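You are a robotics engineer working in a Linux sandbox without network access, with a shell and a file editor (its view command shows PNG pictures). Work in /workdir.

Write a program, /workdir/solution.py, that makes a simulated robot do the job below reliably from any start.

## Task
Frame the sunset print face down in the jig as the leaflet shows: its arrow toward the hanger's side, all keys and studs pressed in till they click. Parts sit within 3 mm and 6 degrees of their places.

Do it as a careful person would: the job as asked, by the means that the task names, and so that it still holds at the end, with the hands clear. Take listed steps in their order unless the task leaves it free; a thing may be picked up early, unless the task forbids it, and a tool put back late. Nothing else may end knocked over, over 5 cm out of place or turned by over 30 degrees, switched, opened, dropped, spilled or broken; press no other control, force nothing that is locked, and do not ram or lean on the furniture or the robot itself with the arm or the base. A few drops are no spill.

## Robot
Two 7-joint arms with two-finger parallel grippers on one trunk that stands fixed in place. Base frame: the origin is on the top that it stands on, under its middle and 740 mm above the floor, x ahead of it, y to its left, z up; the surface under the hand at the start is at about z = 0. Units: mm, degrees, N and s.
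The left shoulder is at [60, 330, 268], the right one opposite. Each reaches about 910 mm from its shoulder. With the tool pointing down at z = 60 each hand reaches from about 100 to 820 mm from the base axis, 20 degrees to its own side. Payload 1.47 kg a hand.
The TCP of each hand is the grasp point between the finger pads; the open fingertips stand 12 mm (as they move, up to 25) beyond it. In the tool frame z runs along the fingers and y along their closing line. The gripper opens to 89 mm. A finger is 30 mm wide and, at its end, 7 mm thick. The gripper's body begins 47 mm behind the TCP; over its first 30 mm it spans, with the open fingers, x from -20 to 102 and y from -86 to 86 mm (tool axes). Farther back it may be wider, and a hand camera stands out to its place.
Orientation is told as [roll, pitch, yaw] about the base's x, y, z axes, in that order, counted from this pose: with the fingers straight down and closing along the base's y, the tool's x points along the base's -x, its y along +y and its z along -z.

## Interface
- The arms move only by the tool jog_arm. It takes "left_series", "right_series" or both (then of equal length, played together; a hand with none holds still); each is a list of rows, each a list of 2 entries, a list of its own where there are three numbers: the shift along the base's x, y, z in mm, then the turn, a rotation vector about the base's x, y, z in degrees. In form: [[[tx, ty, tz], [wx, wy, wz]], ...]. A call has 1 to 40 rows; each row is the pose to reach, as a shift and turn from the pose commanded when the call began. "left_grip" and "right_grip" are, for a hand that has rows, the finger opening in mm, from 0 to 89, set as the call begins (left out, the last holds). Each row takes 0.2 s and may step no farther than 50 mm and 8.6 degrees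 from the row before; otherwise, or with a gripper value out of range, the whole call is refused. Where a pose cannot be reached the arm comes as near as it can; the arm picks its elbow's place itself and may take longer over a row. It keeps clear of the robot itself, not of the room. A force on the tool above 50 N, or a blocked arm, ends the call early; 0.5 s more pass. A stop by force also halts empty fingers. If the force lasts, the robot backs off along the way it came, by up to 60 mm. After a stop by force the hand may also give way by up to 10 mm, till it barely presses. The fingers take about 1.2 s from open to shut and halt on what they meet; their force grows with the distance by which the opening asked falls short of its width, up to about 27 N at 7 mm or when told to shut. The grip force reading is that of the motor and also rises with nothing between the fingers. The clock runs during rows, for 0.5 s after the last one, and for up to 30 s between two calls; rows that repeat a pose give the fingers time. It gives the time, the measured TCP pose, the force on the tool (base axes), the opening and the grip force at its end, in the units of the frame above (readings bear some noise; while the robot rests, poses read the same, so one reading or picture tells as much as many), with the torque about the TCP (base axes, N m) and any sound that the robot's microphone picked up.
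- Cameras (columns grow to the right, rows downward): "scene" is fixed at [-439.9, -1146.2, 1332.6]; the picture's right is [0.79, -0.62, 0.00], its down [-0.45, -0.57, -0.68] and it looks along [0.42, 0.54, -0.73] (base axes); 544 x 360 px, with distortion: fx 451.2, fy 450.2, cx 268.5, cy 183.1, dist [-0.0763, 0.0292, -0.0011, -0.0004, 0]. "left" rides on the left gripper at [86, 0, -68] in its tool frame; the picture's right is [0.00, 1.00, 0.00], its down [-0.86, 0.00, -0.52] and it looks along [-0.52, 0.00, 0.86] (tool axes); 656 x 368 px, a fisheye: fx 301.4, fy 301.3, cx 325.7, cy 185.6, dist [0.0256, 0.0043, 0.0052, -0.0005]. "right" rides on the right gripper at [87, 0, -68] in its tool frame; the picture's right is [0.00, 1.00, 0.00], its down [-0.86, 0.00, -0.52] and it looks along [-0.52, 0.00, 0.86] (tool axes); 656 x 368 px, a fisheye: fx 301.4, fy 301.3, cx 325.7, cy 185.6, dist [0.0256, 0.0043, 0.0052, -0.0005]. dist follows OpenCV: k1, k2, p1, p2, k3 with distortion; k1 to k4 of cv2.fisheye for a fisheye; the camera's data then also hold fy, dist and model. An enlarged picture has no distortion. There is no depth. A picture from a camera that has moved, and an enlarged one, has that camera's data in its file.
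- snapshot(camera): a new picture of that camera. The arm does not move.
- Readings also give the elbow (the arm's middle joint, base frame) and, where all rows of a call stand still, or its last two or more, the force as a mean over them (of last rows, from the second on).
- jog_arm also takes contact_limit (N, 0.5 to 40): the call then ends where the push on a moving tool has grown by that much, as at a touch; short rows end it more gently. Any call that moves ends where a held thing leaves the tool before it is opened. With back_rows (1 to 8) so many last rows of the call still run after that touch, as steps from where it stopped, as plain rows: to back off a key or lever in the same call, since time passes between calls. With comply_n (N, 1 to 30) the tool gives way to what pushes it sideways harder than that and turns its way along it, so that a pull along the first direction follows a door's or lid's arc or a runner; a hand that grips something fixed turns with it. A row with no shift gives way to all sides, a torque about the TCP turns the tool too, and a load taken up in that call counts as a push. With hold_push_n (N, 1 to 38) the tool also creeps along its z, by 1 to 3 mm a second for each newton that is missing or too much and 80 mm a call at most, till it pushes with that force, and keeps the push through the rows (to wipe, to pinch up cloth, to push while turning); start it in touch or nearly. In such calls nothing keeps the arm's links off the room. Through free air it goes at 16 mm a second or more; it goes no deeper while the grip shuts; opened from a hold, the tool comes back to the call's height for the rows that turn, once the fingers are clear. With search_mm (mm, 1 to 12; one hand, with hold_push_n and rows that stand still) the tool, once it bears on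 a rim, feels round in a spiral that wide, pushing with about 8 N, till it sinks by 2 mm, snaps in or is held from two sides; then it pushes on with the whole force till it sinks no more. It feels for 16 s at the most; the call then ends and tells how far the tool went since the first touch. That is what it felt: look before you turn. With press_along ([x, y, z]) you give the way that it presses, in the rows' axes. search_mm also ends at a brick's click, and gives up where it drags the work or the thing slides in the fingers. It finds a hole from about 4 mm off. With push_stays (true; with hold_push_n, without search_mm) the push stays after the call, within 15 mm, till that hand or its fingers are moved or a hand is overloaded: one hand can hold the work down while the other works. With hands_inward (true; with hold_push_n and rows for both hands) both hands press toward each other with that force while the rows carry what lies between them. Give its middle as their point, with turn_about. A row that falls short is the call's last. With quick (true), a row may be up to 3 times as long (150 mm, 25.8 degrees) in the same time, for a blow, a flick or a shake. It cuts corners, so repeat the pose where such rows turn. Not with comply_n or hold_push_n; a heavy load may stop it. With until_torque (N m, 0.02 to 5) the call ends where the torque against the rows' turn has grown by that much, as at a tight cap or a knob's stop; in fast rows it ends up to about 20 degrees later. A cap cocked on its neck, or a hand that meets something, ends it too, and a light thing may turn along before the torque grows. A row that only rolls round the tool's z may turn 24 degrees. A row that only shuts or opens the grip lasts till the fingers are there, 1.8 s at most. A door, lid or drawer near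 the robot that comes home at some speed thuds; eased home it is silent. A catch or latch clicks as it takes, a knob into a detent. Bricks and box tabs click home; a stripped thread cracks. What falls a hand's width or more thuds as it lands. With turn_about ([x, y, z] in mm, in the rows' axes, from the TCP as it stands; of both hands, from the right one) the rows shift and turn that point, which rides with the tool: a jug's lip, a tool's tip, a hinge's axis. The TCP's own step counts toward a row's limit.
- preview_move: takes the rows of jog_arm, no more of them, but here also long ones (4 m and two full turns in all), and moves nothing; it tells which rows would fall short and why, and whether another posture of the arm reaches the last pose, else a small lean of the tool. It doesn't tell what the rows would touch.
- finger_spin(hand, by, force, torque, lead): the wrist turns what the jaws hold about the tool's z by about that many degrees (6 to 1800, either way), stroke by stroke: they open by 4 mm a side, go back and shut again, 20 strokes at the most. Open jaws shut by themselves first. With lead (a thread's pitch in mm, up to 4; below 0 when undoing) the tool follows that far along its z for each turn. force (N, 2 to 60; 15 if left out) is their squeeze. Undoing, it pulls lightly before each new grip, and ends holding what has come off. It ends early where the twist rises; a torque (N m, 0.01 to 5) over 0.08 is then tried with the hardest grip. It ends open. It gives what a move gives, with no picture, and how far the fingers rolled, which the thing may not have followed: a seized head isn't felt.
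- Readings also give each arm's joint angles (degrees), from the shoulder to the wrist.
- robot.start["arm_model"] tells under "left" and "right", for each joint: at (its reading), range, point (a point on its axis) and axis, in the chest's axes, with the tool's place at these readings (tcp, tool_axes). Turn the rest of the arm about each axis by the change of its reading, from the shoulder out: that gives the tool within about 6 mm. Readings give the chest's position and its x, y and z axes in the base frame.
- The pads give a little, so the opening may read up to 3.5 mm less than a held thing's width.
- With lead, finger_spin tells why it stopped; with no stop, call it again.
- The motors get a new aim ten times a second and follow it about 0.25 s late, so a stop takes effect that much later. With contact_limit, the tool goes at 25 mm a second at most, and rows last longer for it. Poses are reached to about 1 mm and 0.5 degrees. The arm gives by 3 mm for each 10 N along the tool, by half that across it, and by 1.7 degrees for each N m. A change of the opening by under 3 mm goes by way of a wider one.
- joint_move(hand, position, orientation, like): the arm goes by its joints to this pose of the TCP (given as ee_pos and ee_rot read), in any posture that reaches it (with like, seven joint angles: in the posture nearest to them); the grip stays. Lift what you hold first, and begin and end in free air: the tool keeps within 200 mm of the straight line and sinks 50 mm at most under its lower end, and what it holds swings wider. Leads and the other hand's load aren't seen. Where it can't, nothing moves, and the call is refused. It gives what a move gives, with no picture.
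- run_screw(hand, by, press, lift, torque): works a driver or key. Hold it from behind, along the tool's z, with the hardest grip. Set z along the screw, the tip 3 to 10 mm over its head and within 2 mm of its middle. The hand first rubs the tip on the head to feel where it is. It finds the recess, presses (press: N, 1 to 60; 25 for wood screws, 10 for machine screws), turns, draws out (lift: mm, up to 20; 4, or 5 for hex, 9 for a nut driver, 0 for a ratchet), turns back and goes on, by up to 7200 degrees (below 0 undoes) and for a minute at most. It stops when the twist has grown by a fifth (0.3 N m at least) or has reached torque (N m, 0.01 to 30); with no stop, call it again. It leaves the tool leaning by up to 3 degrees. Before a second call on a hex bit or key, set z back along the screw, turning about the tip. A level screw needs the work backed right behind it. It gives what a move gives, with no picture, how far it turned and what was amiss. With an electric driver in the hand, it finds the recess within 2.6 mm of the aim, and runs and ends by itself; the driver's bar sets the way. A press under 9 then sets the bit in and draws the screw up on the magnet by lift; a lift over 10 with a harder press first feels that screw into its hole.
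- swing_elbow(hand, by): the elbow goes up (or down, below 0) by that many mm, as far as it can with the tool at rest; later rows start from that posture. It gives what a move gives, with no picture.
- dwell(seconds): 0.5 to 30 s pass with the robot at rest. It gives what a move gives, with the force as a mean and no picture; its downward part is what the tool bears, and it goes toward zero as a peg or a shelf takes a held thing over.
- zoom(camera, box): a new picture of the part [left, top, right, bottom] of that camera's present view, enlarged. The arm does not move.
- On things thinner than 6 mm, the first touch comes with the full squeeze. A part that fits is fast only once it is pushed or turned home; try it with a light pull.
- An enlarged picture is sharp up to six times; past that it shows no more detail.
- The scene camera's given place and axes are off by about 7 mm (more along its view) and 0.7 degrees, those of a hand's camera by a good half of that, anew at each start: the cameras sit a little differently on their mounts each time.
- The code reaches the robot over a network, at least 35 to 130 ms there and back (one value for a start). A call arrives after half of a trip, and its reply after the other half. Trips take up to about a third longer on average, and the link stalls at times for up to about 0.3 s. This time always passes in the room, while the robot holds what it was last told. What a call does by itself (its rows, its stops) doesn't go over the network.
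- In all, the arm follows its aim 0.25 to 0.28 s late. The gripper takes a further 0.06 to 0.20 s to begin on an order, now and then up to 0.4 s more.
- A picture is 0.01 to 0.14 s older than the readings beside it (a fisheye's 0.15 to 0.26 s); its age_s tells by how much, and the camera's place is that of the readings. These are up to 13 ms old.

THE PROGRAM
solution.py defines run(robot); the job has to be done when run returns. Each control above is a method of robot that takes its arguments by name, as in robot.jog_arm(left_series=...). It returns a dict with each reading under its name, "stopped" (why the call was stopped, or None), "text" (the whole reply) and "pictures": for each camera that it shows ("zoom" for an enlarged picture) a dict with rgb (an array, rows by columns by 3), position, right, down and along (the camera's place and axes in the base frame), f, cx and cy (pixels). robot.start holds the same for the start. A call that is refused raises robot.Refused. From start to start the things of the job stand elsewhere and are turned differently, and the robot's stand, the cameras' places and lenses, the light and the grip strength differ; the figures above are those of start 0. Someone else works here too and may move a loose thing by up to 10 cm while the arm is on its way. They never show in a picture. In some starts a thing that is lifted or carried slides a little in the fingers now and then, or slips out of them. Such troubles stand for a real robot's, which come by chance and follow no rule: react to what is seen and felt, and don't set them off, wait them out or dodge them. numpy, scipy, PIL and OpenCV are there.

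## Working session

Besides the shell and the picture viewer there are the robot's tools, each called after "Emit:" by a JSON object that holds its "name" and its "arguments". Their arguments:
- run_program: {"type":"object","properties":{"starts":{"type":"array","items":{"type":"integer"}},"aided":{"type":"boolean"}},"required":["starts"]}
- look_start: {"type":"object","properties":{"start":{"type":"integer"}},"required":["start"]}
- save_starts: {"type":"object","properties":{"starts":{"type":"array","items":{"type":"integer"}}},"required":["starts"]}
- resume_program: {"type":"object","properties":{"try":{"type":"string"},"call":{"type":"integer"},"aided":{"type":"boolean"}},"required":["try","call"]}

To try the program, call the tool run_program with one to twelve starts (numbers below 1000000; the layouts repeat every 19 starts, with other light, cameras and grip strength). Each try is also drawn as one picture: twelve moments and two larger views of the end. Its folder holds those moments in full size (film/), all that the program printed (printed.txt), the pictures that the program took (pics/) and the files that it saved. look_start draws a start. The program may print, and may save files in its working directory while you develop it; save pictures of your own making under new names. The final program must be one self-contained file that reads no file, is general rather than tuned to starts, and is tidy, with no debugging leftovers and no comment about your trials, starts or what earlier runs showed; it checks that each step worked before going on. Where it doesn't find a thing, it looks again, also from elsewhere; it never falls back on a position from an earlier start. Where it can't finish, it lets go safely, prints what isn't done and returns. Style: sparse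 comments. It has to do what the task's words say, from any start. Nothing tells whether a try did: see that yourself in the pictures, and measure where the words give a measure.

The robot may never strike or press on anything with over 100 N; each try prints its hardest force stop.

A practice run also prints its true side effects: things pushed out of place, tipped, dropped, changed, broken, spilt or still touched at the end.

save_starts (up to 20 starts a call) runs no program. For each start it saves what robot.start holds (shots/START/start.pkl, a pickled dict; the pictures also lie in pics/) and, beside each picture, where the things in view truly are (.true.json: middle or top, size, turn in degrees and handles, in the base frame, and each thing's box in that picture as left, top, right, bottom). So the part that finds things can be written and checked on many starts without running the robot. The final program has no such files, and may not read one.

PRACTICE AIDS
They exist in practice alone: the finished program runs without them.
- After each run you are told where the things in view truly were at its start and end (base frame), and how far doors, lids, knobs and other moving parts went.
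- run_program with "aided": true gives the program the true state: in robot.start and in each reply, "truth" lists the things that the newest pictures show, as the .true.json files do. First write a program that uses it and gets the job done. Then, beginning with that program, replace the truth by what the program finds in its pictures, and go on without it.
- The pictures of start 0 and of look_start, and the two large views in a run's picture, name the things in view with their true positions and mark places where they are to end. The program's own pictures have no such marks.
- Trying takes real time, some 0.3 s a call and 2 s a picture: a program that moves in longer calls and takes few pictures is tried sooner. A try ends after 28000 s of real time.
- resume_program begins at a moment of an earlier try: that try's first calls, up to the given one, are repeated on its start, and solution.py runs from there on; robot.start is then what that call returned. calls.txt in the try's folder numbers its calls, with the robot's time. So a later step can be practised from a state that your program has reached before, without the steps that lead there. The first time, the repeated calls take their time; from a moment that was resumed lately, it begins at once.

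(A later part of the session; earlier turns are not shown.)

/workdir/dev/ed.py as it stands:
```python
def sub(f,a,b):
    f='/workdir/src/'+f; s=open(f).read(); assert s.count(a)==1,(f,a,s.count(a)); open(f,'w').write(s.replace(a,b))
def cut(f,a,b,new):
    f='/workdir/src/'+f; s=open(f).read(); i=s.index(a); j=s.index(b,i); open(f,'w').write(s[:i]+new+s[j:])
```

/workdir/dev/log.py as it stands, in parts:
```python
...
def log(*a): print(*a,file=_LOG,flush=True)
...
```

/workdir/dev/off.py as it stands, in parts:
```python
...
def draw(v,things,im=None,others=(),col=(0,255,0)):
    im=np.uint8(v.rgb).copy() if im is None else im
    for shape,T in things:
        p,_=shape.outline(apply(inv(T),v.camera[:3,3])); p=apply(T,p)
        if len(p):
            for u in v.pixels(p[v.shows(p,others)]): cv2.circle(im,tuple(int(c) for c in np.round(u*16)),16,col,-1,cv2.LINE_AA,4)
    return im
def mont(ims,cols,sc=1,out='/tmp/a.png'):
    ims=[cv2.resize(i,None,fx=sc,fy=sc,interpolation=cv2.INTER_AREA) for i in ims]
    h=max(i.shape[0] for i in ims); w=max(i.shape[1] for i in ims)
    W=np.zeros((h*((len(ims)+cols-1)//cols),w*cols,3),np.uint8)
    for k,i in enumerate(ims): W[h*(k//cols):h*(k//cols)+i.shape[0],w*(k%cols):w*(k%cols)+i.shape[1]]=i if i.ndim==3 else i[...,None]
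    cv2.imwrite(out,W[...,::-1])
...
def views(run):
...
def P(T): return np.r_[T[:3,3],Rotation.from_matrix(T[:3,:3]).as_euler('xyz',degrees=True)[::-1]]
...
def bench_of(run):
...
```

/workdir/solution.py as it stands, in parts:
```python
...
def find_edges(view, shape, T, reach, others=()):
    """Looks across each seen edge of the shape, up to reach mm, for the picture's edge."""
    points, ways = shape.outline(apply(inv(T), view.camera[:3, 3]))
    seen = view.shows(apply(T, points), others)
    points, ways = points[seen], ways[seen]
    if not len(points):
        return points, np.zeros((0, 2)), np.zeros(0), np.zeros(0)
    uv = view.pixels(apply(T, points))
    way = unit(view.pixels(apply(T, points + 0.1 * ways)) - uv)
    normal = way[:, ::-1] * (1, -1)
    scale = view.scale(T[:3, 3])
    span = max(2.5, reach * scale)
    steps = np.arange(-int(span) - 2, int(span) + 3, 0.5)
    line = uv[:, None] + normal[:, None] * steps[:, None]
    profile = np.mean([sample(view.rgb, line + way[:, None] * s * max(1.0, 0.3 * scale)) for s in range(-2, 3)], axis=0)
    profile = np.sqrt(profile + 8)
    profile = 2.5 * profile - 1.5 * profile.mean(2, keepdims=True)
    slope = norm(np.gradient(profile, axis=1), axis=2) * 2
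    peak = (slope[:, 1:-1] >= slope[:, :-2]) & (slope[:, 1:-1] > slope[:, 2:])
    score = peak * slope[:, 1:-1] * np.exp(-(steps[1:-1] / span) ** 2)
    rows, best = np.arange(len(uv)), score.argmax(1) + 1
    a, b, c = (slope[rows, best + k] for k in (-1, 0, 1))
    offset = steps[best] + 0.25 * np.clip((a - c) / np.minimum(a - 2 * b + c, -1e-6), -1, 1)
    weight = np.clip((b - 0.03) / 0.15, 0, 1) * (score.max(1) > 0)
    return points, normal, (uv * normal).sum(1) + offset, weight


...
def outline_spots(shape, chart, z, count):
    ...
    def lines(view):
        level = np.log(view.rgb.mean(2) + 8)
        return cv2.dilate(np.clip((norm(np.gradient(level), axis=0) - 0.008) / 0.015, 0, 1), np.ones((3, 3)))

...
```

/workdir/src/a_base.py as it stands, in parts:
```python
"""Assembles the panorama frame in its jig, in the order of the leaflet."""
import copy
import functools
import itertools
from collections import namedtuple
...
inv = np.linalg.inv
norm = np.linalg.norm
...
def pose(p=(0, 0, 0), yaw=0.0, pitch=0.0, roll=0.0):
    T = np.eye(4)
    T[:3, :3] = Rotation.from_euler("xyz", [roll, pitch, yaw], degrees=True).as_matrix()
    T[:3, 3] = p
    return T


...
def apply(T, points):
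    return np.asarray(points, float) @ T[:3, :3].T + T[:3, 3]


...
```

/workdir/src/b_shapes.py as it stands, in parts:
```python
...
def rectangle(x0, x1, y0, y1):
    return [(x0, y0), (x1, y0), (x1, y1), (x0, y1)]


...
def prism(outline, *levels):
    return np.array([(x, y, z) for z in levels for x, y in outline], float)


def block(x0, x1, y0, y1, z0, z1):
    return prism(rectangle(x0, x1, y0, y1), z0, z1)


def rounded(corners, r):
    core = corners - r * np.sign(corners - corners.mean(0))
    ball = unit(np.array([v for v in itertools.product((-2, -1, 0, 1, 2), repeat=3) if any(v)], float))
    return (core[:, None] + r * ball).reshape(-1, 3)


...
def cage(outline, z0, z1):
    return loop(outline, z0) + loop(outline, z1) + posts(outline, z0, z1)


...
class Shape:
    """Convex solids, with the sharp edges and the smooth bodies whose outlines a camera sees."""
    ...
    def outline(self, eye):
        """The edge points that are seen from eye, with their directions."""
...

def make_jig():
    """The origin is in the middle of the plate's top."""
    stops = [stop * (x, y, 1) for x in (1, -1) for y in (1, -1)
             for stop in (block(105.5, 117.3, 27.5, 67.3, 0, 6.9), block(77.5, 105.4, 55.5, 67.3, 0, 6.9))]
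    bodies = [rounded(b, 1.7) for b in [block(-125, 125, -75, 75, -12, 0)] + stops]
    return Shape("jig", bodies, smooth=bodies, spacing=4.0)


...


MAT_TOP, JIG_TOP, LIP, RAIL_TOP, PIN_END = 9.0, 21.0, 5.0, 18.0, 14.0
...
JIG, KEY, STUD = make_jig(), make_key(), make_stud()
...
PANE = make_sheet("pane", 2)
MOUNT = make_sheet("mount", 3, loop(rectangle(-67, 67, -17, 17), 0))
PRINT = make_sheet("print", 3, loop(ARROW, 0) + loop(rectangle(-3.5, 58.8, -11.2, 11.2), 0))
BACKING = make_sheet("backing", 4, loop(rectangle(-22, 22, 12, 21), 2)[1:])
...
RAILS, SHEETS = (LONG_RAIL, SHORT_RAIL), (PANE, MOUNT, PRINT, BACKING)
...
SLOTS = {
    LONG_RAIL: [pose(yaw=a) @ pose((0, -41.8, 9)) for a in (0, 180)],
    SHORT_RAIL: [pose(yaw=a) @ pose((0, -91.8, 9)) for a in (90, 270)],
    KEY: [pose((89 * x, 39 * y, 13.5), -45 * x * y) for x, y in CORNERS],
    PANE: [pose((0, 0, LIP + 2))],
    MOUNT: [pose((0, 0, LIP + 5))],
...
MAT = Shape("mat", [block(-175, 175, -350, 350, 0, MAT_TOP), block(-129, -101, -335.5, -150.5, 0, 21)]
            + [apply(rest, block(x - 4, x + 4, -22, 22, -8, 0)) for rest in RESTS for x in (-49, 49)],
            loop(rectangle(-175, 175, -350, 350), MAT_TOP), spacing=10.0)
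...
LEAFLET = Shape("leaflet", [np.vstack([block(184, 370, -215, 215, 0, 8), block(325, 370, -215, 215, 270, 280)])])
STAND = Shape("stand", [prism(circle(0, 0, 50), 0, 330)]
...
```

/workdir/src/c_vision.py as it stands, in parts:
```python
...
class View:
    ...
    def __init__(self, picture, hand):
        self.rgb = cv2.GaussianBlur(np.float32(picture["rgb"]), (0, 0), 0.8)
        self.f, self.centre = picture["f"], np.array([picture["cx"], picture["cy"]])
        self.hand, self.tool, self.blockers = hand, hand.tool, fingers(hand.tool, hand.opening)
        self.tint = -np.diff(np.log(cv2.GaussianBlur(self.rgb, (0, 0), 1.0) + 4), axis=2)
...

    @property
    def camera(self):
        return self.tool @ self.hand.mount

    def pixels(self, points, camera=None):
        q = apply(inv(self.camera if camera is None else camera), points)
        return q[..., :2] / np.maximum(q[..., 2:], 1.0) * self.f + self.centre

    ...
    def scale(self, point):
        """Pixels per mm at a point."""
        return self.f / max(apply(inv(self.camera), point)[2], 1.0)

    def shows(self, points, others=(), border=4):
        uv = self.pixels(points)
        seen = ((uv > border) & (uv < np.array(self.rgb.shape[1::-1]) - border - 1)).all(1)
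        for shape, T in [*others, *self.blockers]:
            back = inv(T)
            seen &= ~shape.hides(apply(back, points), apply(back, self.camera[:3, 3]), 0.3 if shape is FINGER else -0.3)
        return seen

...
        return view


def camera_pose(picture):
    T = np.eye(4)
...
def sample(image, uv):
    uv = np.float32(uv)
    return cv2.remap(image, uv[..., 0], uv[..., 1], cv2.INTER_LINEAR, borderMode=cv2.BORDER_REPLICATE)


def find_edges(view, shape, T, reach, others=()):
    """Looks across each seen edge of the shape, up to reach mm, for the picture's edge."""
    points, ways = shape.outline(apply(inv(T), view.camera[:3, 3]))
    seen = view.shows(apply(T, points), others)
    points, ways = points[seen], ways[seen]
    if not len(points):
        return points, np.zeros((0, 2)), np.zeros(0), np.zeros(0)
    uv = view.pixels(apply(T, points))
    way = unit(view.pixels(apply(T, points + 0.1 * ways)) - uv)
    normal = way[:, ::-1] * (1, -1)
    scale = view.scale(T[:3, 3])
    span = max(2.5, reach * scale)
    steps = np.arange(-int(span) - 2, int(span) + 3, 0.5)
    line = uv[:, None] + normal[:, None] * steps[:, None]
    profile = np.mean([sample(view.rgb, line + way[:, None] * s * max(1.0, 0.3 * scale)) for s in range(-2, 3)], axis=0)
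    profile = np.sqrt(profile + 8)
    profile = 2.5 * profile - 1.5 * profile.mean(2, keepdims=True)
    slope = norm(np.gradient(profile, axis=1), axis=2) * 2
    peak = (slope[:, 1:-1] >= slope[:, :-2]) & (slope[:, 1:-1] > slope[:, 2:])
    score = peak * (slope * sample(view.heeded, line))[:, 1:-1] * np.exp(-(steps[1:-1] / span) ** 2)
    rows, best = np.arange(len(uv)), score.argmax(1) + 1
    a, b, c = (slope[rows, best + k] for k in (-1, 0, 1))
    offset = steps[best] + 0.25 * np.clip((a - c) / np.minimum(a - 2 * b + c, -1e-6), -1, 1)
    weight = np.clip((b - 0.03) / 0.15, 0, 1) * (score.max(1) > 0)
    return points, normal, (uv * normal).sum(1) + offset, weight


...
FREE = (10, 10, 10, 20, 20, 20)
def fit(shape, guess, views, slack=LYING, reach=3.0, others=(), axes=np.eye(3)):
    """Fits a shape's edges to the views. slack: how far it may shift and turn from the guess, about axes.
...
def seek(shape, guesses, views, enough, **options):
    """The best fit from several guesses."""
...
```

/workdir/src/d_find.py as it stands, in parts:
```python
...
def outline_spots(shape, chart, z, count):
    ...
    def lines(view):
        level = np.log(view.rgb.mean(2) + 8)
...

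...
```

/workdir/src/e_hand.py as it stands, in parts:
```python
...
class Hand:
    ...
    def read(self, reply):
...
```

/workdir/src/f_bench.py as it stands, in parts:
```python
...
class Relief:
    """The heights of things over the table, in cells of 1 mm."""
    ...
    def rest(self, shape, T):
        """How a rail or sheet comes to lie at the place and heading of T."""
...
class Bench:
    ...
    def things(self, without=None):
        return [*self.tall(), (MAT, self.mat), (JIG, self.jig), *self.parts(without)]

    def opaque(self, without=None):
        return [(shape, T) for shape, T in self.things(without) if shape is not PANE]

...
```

View /tmp/a.png

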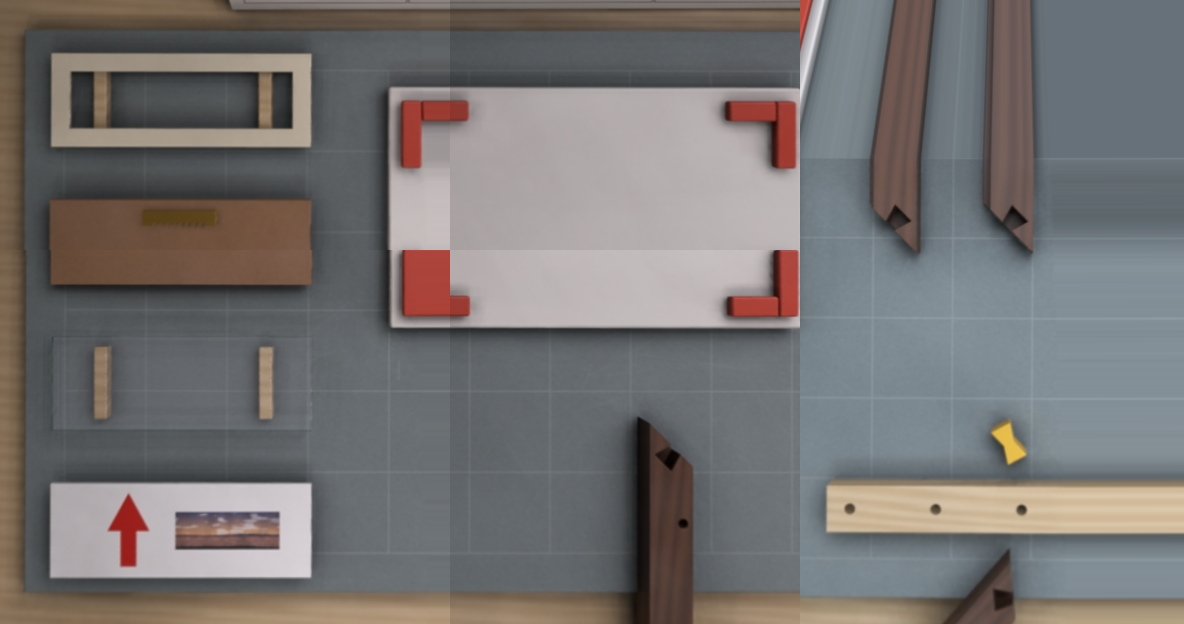

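```bash
cd /workdir && python3 - <<'E'
exec(open('dev/ed.py').read())
s=open('src/c_vision.py').read()
if 'def ignoring' not in s:
  sub('a_base.py','import functools\n','import copy\nimport functools\n')
  sub('c_vision.py','''(0, 0), 1.0) + 4), axis=2)
''','''(0, 0), 1.0) + 4), axis=2)
        self.heeded = np.ones(self.rgb.shape[:2], np.float32)
''')
  sub('c_vision.py','''        return seen


def camera_pose''','''        return seen

    def ignoring(self, things):
        """A copy that pays no heed to the edges of these things."""
        view = copy.copy(self)
        view.heeded = self.heeded.copy()
        for shape, T in things + [(MARKS[shape], T) for shape, T in things if shape in MARKS]:
            points, ways = shape.outline(apply(inv(T), self.camera[:3, 3]))
            strokes = points[:, None] + ways[:, None] * [[-shape.spacing], [shape.spacing]]
            for stroke in apply(T, strokes[self.shows(apply(T, points), things)]):
                cv2.polylines(view.heeded, [np.int32(self.pixels(stroke))], False, 0, 3 + int(1.5 * min(self.scale(stroke[0]), 9)))
        return view


def camera_pose''')
  sub('c_vision.py','''    score = peak * slope[:, 1:-1] * np.exp''','''    score = peak * (slope * sample(view.heeded, line))[:, 1:-1] * np.exp''')
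  sub('b_shapes.py','''def make_jig():
    """The origin is in the middle of the plate's top."""
    stops = [stop * (x, y, 1) for x in (1, -1) for y in (1, -1)
             for stop in (block(105.5, 117.3, 27.5, 67.3, 0, 6.9), block(77.5, 105.4, 55.5, 67.3, 0, 6.9))]
    bodies = [rounded(b, 1.7) for b in [block(-125, 125, -75, 75, -12, 0)] + stops]
    return Shape("jig", bodies, smooth=bodies, spacing=4.0)
''','''def make_jig():
    """The origin is in the middle of the plate's top."""
    stops = [stop * (x, y, 1) for x in (1, -1) for y in (1, -1)
             for stop in (block(105.5, 117.3, 27.5, 67.3, 0, 6.9), block(77.5, 105.4, 55.5, 67.3, 0, 6.9))]
    bodies = [rounded(b, 1.7) for b in [block(-125, 125, -75, 75, -12, 0)] + stops]
    return Shape("jig", bodies, smooth=bodies, spacing=4.0)


def make_marks(shape, lines=()):
    """All edges of a shape made of blocks, with lines drawn on it."""
    bounds = [np.column_stack([s.corners.min(0), s.corners.max(0)]).ravel() for s in shape.solids]
    edges = [edge for b in bounds for edge in cage(rectangle(*b[:4]), *b[4:])]
    return Shape("marks", [s.corners for s in shape.solids], edges + list(lines), spacing=4.0)
''')
  sub('b_shapes.py','''LEAFLET = Shape(''','''MARKS = {JIG: make_marks(JIG),
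         MAT: make_marks(MAT, [prism([(x, -325), (x, 325)], MAT_TOP) for x in range(-150, 151, 50)]
                         + [prism([(-150, y), (150, y)], MAT_TOP) for y in range(-325, 326, 50)])}
LEAFLET = Shape(''')
  sub('d_find.py','''        return cv2.dilate(np.clip((norm(np.gradient(level), axis=0) - 0.008) / 0.015, 0, 1), np.ones((3, 3)))''','''        return cv2.dilate(np.clip((norm(np.gradient(level), axis=0) - 0.008) / 0.015, 0, 1) * view.heeded, np.ones((3, 3)))''')
E
grep -n 'calibrate ->' runs/017_start113/log.txt | cut -c1-140; grep -n -A14 SURVEY runs/017_start113/log.txt | grep zoom | head -3
cat > /tmp/t5.py <<'E'
exec(open('dev/off.py').read())
import time
b=bench_of('017_start113'); V=views('017_start113')
b.mat=pose((347,65,0)); b.jig=pose((411.7,65.3,21),-90)
b.loose=[t for t in b.loose if t.shape in (MOUNT,PRINT,BACKING,STUD)]; b.fitted=[(s,T) for s in (*RAILS,KEY) for T in SLOTS[s]]
t=time.time(); vs=[V[i].ignoring(b.opaque()) for i in (57,58,60,61)]; print(time.time()-t)
T,sh=seek(PANE,[pose((360,179,39),-89,p,r) for p in (0,-8,8) for r in (0,15,-15,25,-25)],vs+[V[59].ignoring(b.opaque())],0.9,slack=FREE,reach=6,others=b.opaque()); print(P(T),sh)
print('rest',P(Relief(b.things()).rest(PANE,T)))
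print([round(fit(PANE,T,[v],others=b.opaque(),reach=1)[1],2) for v in vs])
def lines(view):
    level = np.log(view.rgb.mean(2) + 8)
    return np.uint8(255*np.clip((norm(np.gradient(level), axis=0) - 0.008) / 0.015, 0, 1) * view.heeded)
mont([lines(v) for v in vs]+[draw(v,[(PANE,T)]) for v in vs[:2]],3,0.6)
E
OMP_NUM_THREADS=1 python3 /tmp/t5.py
```

```text
29:=calibrate -> [[ 83.27 0.73 -64.87 89.84 0.29 -30.93] [412.07 64.93 21. -90.04 -0.04 -0.01] 0.95]
40:=calibrate -> [[ 88.23 1.13 -68.51 89.64 -0.11 -30.97] [411.86 65.05 21. -89.99 -0.03 -0.01] 0.95]
1.8259696960449219
[360.02 178.5   38.79 -88.56 -12.28   5.92] 0.6171179
rest [360.23 178.09  39.25 -88.56 -12.32   2.49]
[np.float32(0.66), np.float32(0.66), np.float32(0.65), np.float32(0.66)]
```

View /tmp/a.png

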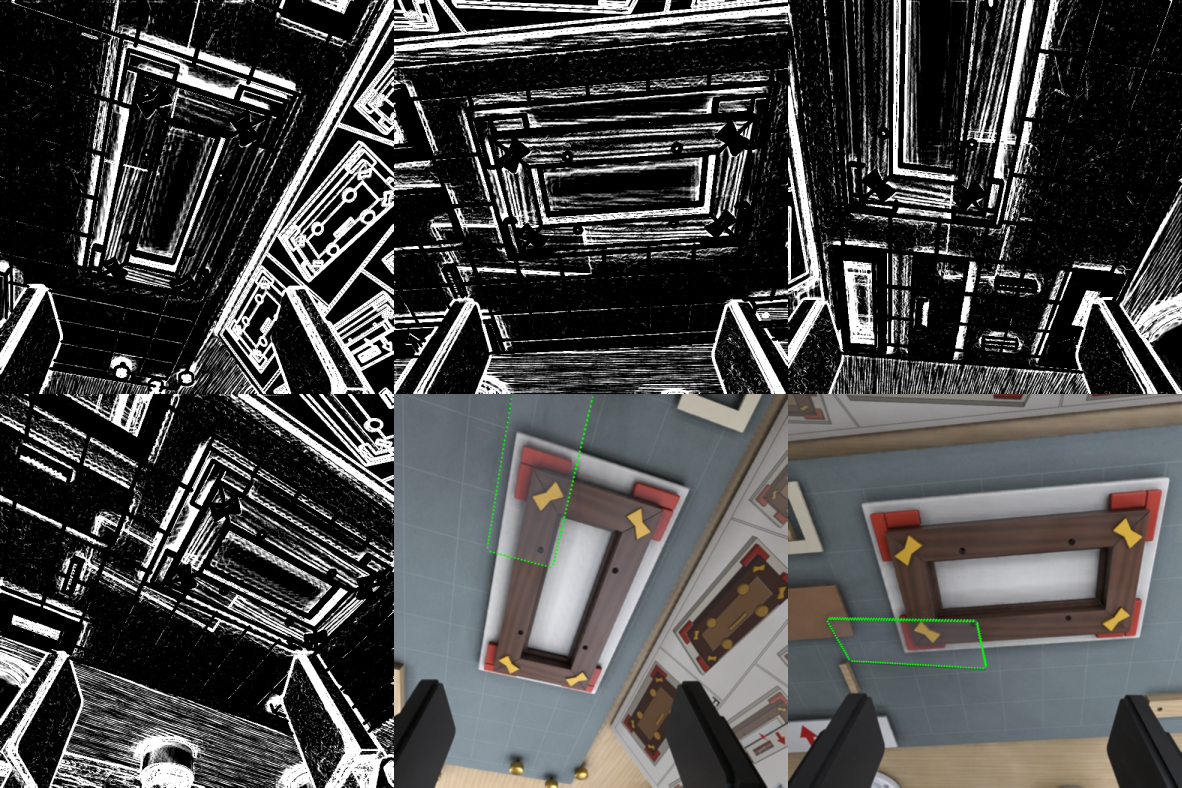

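```bash
cd /workdir && wc -l src/*.py && cat src/a_base.py src/b_shapes.py
```

```text
   88 src/a_base.py
  217 src/b_shapes.py
  178 src/c_vision.py
  238 src/d_find.py
  165 src/e_hand.py
  183 src/f_bench.py
  187 src/g_plan.py
  498 src/h_job.py
 1754 total
"""Assembles the panorama frame in its jig, in the order of the leaflet."""
import copy
import functools
import itertools
from collections import namedtuple

import cv2
import numpy as np
from scipy.optimize import linprog
from scipy.spatial import ConvexHull
from scipy.spatial.transform import Rotation

inv = np.linalg.inv
norm = np.linalg.norm


class Trouble(Exception):
    """A step did not work."""


class Slip(Trouble):
    """The part has left the fingers."""


class Lost(Exception):
    """The job cannot be finished."""


# ---------------------------------------------------------------- poses

def pose(p=(0, 0, 0), yaw=0.0, pitch=0.0, roll=0.0):
    T = np.eye(4)
    T[:3, :3] = Rotation.from_euler("xyz", [roll, pitch, yaw], degrees=True).as_matrix()
    T[:3, 3] = p
    return T


DOWN = pose(pitch=180)


def apply(T, points):
    return np.asarray(points, float) @ T[:3, :3].T + T[:3, 3]


def shifted(T, d):
    T = T.copy()
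    T[:3, 3] += d
    return T


def raised(T, dz):
    return shifted(T, (0, 0, dz))


def nudged(T, step):
    """T shifted by step[:3] and turned about its own origin by step[3:] (degrees)."""
    T = shifted(T, step[:3])
    T[:3, :3] = Rotation.from_rotvec(step[3:], degrees=True).as_matrix() @ T[:3, :3]
    return T


def between(A, B):
    """The step that nudges A to B."""
    turn = Rotation.from_matrix(B[:3, :3] @ A[:3, :3].T).as_rotvec(degrees=True)
    return np.r_[B[:3, 3] - A[:3, 3], turn]


def wrap(angle):
    return (angle + 180.0) % 360.0 - 180.0


def heading(v):
    return np.degrees(np.arctan2(v[1], v[0]))


def tilt(T):
    return np.degrees(np.arccos(np.clip(T[2, 2], -1, 1)))


def unit(v):
    return v / np.maximum(norm(v, axis=-1, keepdims=True), 1e-9)


def tool_angles(T):
    """Yaw, pitch and roll of a tool pose, as the robot counts them."""
    return Rotation.from_matrix((T @ DOWN)[:3, :3]).as_euler("xyz", degrees=True)[::-1]


# ---------------------------------------------------------------- shapes

def rectangle(x0, x1, y0, y1):
    return [(x0, y0), (x1, y0), (x1, y1), (x0, y1)]


def circle(x, y, r, n=24):
    return [(x + r * np.cos(a), y + r * np.sin(a)) for a in np.arange(n) * 2 * np.pi / n]


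def prism(outline, *levels):
    return np.array([(x, y, z) for z in levels for x, y in outline], float)


def block(x0, x1, y0, y1, z0, z1):
    return prism(rectangle(x0, x1, y0, y1), z0, z1)


def rounded(corners, r):
    core = corners - r * np.sign(corners - corners.mean(0))
    ball = unit(np.array([v for v in itertools.product((-2, -1, 0, 1, 2), repeat=3) if any(v)], float))
    return (core[:, None] + r * ball).reshape(-1, 3)


def loop(outline, z):
    points = prism(outline, z)
    return list(zip(points, np.roll(points, -1, 0)))


def posts(outline, z0, z1):
    return list(zip(prism(outline, z0), prism(outline, z1)))


def cage(outline, z0, z1):
    return loop(outline, z0) + loop(outline, z1) + posts(outline, z0, z1)


def along(edges, spacing):
    """Points spread along edges, with their directions."""
    points, ways = [np.zeros((0, 3))], [np.zeros((0, 3))]
    for a, b in edges:
        n = max(1, int(norm(b - a) / spacing))
        points.append(a + np.outer((np.arange(n) + 1) / (n + 1), b - a))
        ways.append(np.tile(unit(b - a), (n, 1)))
    return np.vstack(points), np.vstack(ways)


class Solid:
    """A convex body."""

    def __init__(self, points):
        hull = ConvexHull(points)
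        self.corners = points[hull.vertices]
        self.planes = np.unique(hull.equations.round(5), axis=0)
        self.middle = (points.min(0) + points.max(0)) / 2
        self.radius = norm(points - self.middle, axis=1).max()

    def gap(self, points):
        return (points @ self.planes[:, :3].T + self.planes[:, 3]).max(1)

    def hides(self, points, eye, margin):
        rays = eye - points
        near = norm(np.cross(unit(rays), self.middle - points), axis=1) < self.radius + abs(margin)
        if near.any():
            room = -(points[near] @ self.planes[:, :3].T + self.planes[:, 3] - margin)
            rate = rays[near] @ self.planes[:, :3].T + 1e-9
            enter = np.where(rate < 0, room / rate, 0).max(1)
            leave = np.where(rate > 0, room / rate, 1).min(1)
            near[near] = np.maximum(enter, 0) < np.minimum(leave, 1)
        return near


class Shape:
    """Convex solids, with the sharp edges and the smooth bodies whose outlines a camera sees."""

    def __init__(self, name, solids, edges=(), smooth=(), spacing=3.0):
        self.name, self.edges, self.smooth, self.spacing = name, edges, smooth, spacing
        self.solids = [Solid(s) for s in solids]
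        self.corners = np.vstack([s.corners for s in self.solids])
        self.radius = norm(self.corners, axis=1).max()
        self.edge_points = along(edges, spacing)

    def hides(self, points, eye, margin):
        return np.any([s.hides(points, eye, margin) for s in self.solids], axis=0)

    def gap(self, points):
        return np.min([s.gap(points) for s in self.solids], axis=0)

    def box(self, T, margin):
        (x0, y0, z0), (x1, y1, z1) = self.corners.min(0), self.corners.max(0)
        return apply(T, block(x0 - margin, x1 + margin, y0 - margin, y1 + margin, z0, z1))

    def outline(self, eye):
        """The edge points that are seen from eye, with their directions."""
        points, ways = self.edge_points
        for body in self.smooth:
            ahead = unit(body.mean(0) - eye)
            across = np.linalg.svd(ahead[None])[2][1:]
            flat = (body - eye) @ across.T / ((body - eye) @ ahead)[:, None]
            rim = body[cv2.convexHull(np.float32(flat * 1e3), returnPoints=False)[:, 0]]
            more = along([e for e in zip(rim, np.roll(rim, -1, 0)) if norm(e[1] - e[0]) > 0.8], self.spacing)
            points, ways = np.vstack([points, more[0]]), np.vstack([ways, more[1]])
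        seen = ~self.hides(points, eye, -0.05)
        return points[seen], ways[seen]


def make_rail(name, length, holes=()):
    """x runs along the rail, y toward its lip."""
    tip = length / 2

    def corner(across, depth):
        return tip - 15.8 - (across + depth) / 2 ** 0.5, 2.8 + (across - depth) / 2 ** 0.5

    half = [(tip, -13), corner(-3.7, 0), corner(-7, 11.2), corner(7, 11.2), corner(3.7, 0), (tip - 25.9, 12.9)]
    top = half + [(-x, y) for x, y in half[::-1]]
    foot = [top[0], (tip - 31, 18), (31 - tip, 18), top[11]]
    solids = [prism(foot, -9, LIP - 9), prism([top[0], top[5], top[6], top[11]], -9, -3)]
    for piece in (half[:3] + [(half[2][0] - 1, -13)], half[3:] + [(half[3][0] - 1, 12.9)],
                  [(-5, -13), (half[2][0], -13), half[2], half[3], (-5, half[3][1])],
                  rectangle(-5, half[3][0], -13, 12.9)):
        solids += [prism(piece, -9, 9) * (side, 1, 1) for side in (1, -1)]
    edges = loop(top, 9) + posts([top[0], top[11]], -9, 9) + loop(foot, -9) + loop(foot, LIP - 9)[1:2]
    for x in holes:
        edges += loop(circle(x, 7, 2.9, 16), 9)
    return Shape(name, solids, edges, spacing=2.0)


def make_key():
    wing = [(0, -3.3), (10.9, -6.2), (10.9, 6.2), (0, 3.3)]
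    solids = [prism(wing, -6.4, 6.4) * (side, 1, 1) for side in (1, -1)] + [block(-10.9, 10.9, -3.3, 3.3, -6.4, 6.4)]
    return Shape("key", solids, cage(wing + [(-10.9, 6.2), (-10.9, -6.2)], -6.4, 6.4), spacing=1.2)


def make_stud():
    """The origin is in the middle of the head's straight side; the pin points down."""
    def lathed(profile, n):
        return np.vstack([prism(circle(0, 0, r, n), z) for r, z in profile])

    dome = [(11 * np.cos(a) ** 0.87, 3.5 + 3 * np.sin(a) ** 0.87) for a in np.radians([0, 12, 25, 40, 55, 70, 85])]
    head, pin = [(11, -3.5)] + dome, [(2.5, -3.5), (2.5, -PIN_END)]
    return Shape("stud", [lathed(head, 16), lathed(pin, 8)], smooth=[lathed(head, 48), lathed(pin, 16)], spacing=1.2)


def make_sheet(name, thickness, marks=()):
    """The origin is in the middle of the top face; the arrow and the hanger lie toward y."""
    outline = rectangle(-78.15, 78.15, -28.15, 28.15)
    return Shape(name, [prism(outline, -thickness, 0)], loop(outline, 0) + loop(outline, -thickness) + list(marks))


def make_jig():
    """The origin is in the middle of the plate's top."""
    stops = [stop * (x, y, 1) for x in (1, -1) for y in (1, -1)
             for stop in (block(105.5, 117.3, 27.5, 67.3, 0, 6.9), block(77.5, 105.4, 55.5, 67.3, 0, 6.9))]
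    bodies = [rounded(b, 1.7) for b in [block(-125, 125, -75, 75, -12, 0)] + stops]
    return Shape("jig", bodies, smooth=bodies, spacing=4.0)


def make_marks(shape, lines=()):
    """All edges of a shape made of blocks, with lines drawn on it."""
    bounds = [np.column_stack([s.corners.min(0), s.corners.max(0)]).ravel() for s in shape.solids]
    edges = [edge for b in bounds for edge in cage(rectangle(*b[:4]), *b[4:])]
    return Shape("marks", [s.corners for s in shape.solids], edges + list(lines), spacing=4.0)


MAT_TOP, JIG_TOP, LIP, RAIL_TOP, PIN_END = 9.0, 21.0, 5.0, 18.0, 14.0
ARROW = [(-32, 22), (-44.5, 0), (-36.7, 0), (-36.7, -21.5), (-27.3, -21.5), (-27.3, 0), (-19.5, 0)]

JIG, KEY, STUD = make_jig(), make_key(), make_stud()
LONG_RAIL, SHORT_RAIL = make_rail("long rail", 209.6, (-45, 45)), make_rail("short rail", 109.6)
PANE = make_sheet("pane", 2)
MOUNT = make_sheet("mount", 3, loop(rectangle(-67, 67, -17, 17), 0))
PRINT = make_sheet("print", 3, loop(ARROW, 0) + loop(rectangle(-3.5, 58.8, -11.2, 11.2), 0))
BACKING = make_sheet("backing", 4, loop(rectangle(-22, 22, 12, 21), 2)[1:])
HANGER = Shape("hanger", [block(-22, 22, 12, 21, 0, 2)])
RAILS, SHEETS = (LONG_RAIL, SHORT_RAIL), (PANE, MOUNT, PRINT, BACKING)

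# The parts' places in the jig, in the leaflet's order.
CORNERS = list(itertools.product((-1, 1), repeat=2))
SLOTS = {
    LONG_RAIL: [pose(yaw=a) @ pose((0, -41.8, 9)) for a in (0, 180)],
    SHORT_RAIL: [pose(yaw=a) @ pose((0, -91.8, 9)) for a in (90, 270)],
    KEY: [pose((89 * x, 39 * y, 13.5), -45 * x * y) for x, y in CORNERS],
    PANE: [pose((0, 0, LIP + 2))],
    MOUNT: [pose((0, 0, LIP + 5))],
    PRINT: [pose((0, 0, LIP + 8))],
    BACKING: [pose((0, 0, LIP + 12))],
    STUD: [pose((45 * x, 34.8 * y, 21.7)) for x, y in CORNERS],
}
FRAME = Shape("frame", [apply(T, s.corners) for rail in RAILS for T in SLOTS[rail] for s in rail.solids],
              [apply(T, edge) for rail in RAILS for T in SLOTS[rail] for edge in rail.edges], spacing=2.0)

# The mat carries a wooden rack and four pairs of rests; the leaflet stands behind it.
RESTS = [pose((x, 250, MAT_TOP + 8), -90) for x in (-132, -44, 44, 132)]
MAT = Shape("mat", [block(-175, 175, -350, 350, 0, MAT_TOP), block(-129, -101, -335.5, -150.5, 0, 21)]
            + [apply(rest, block(x - 4, x + 4, -22, 22, -8, 0)) for rest in RESTS for x in (-49, 49)],
            loop(rectangle(-175, 175, -350, 350), MAT_TOP), spacing=10.0)
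MARKS = {JIG: make_marks(JIG),
         MAT: make_marks(MAT, [prism([(x, -325), (x, 325)], MAT_TOP) for x in range(-150, 151, 50)]
                         + [prism([(-150, y), (150, y)], MAT_TOP) for y in range(-325, 326, 50)])}
LEAFLET = Shape("leaflet", [np.vstack([block(184, 370, -215, 215, 0, 8), block(325, 370, -215, 215, 270, 280)])])
STAND = Shape("stand", [prism(circle(0, 0, 50), 0, 330)]
              + [prism(circle(60, y, r), 0, top) for y in (330, -330) for r, top in ((62, 14), (50, 330))])

FINGER = Shape("finger", [block(-15, 15, 0, 7, -38, 0), block(-9, 9, 3, 13, -50, -12),
                          np.vstack([block(-14, 14, 3, 20, -50, -40), block(-14, 14, 3, 42, -85, -60)])])
WRIST = (0, 0, -247)


def finger_reach(opening):
    """How far the fingertips stand beyond the TCP."""
    return np.interp(opening, (0, 14, 26, 40, 56, 70, 80, 89), (24.2, 25.2, 25.2, 24.0, 21.7, 18.5, 15.4, 12.0))


def fingers(tool, opening):
    return [(FINGER, tool @ pose(yaw=turn) @ pose((0, opening / 2, finger_reach(opening)))) for turn in (0, 180)]
```

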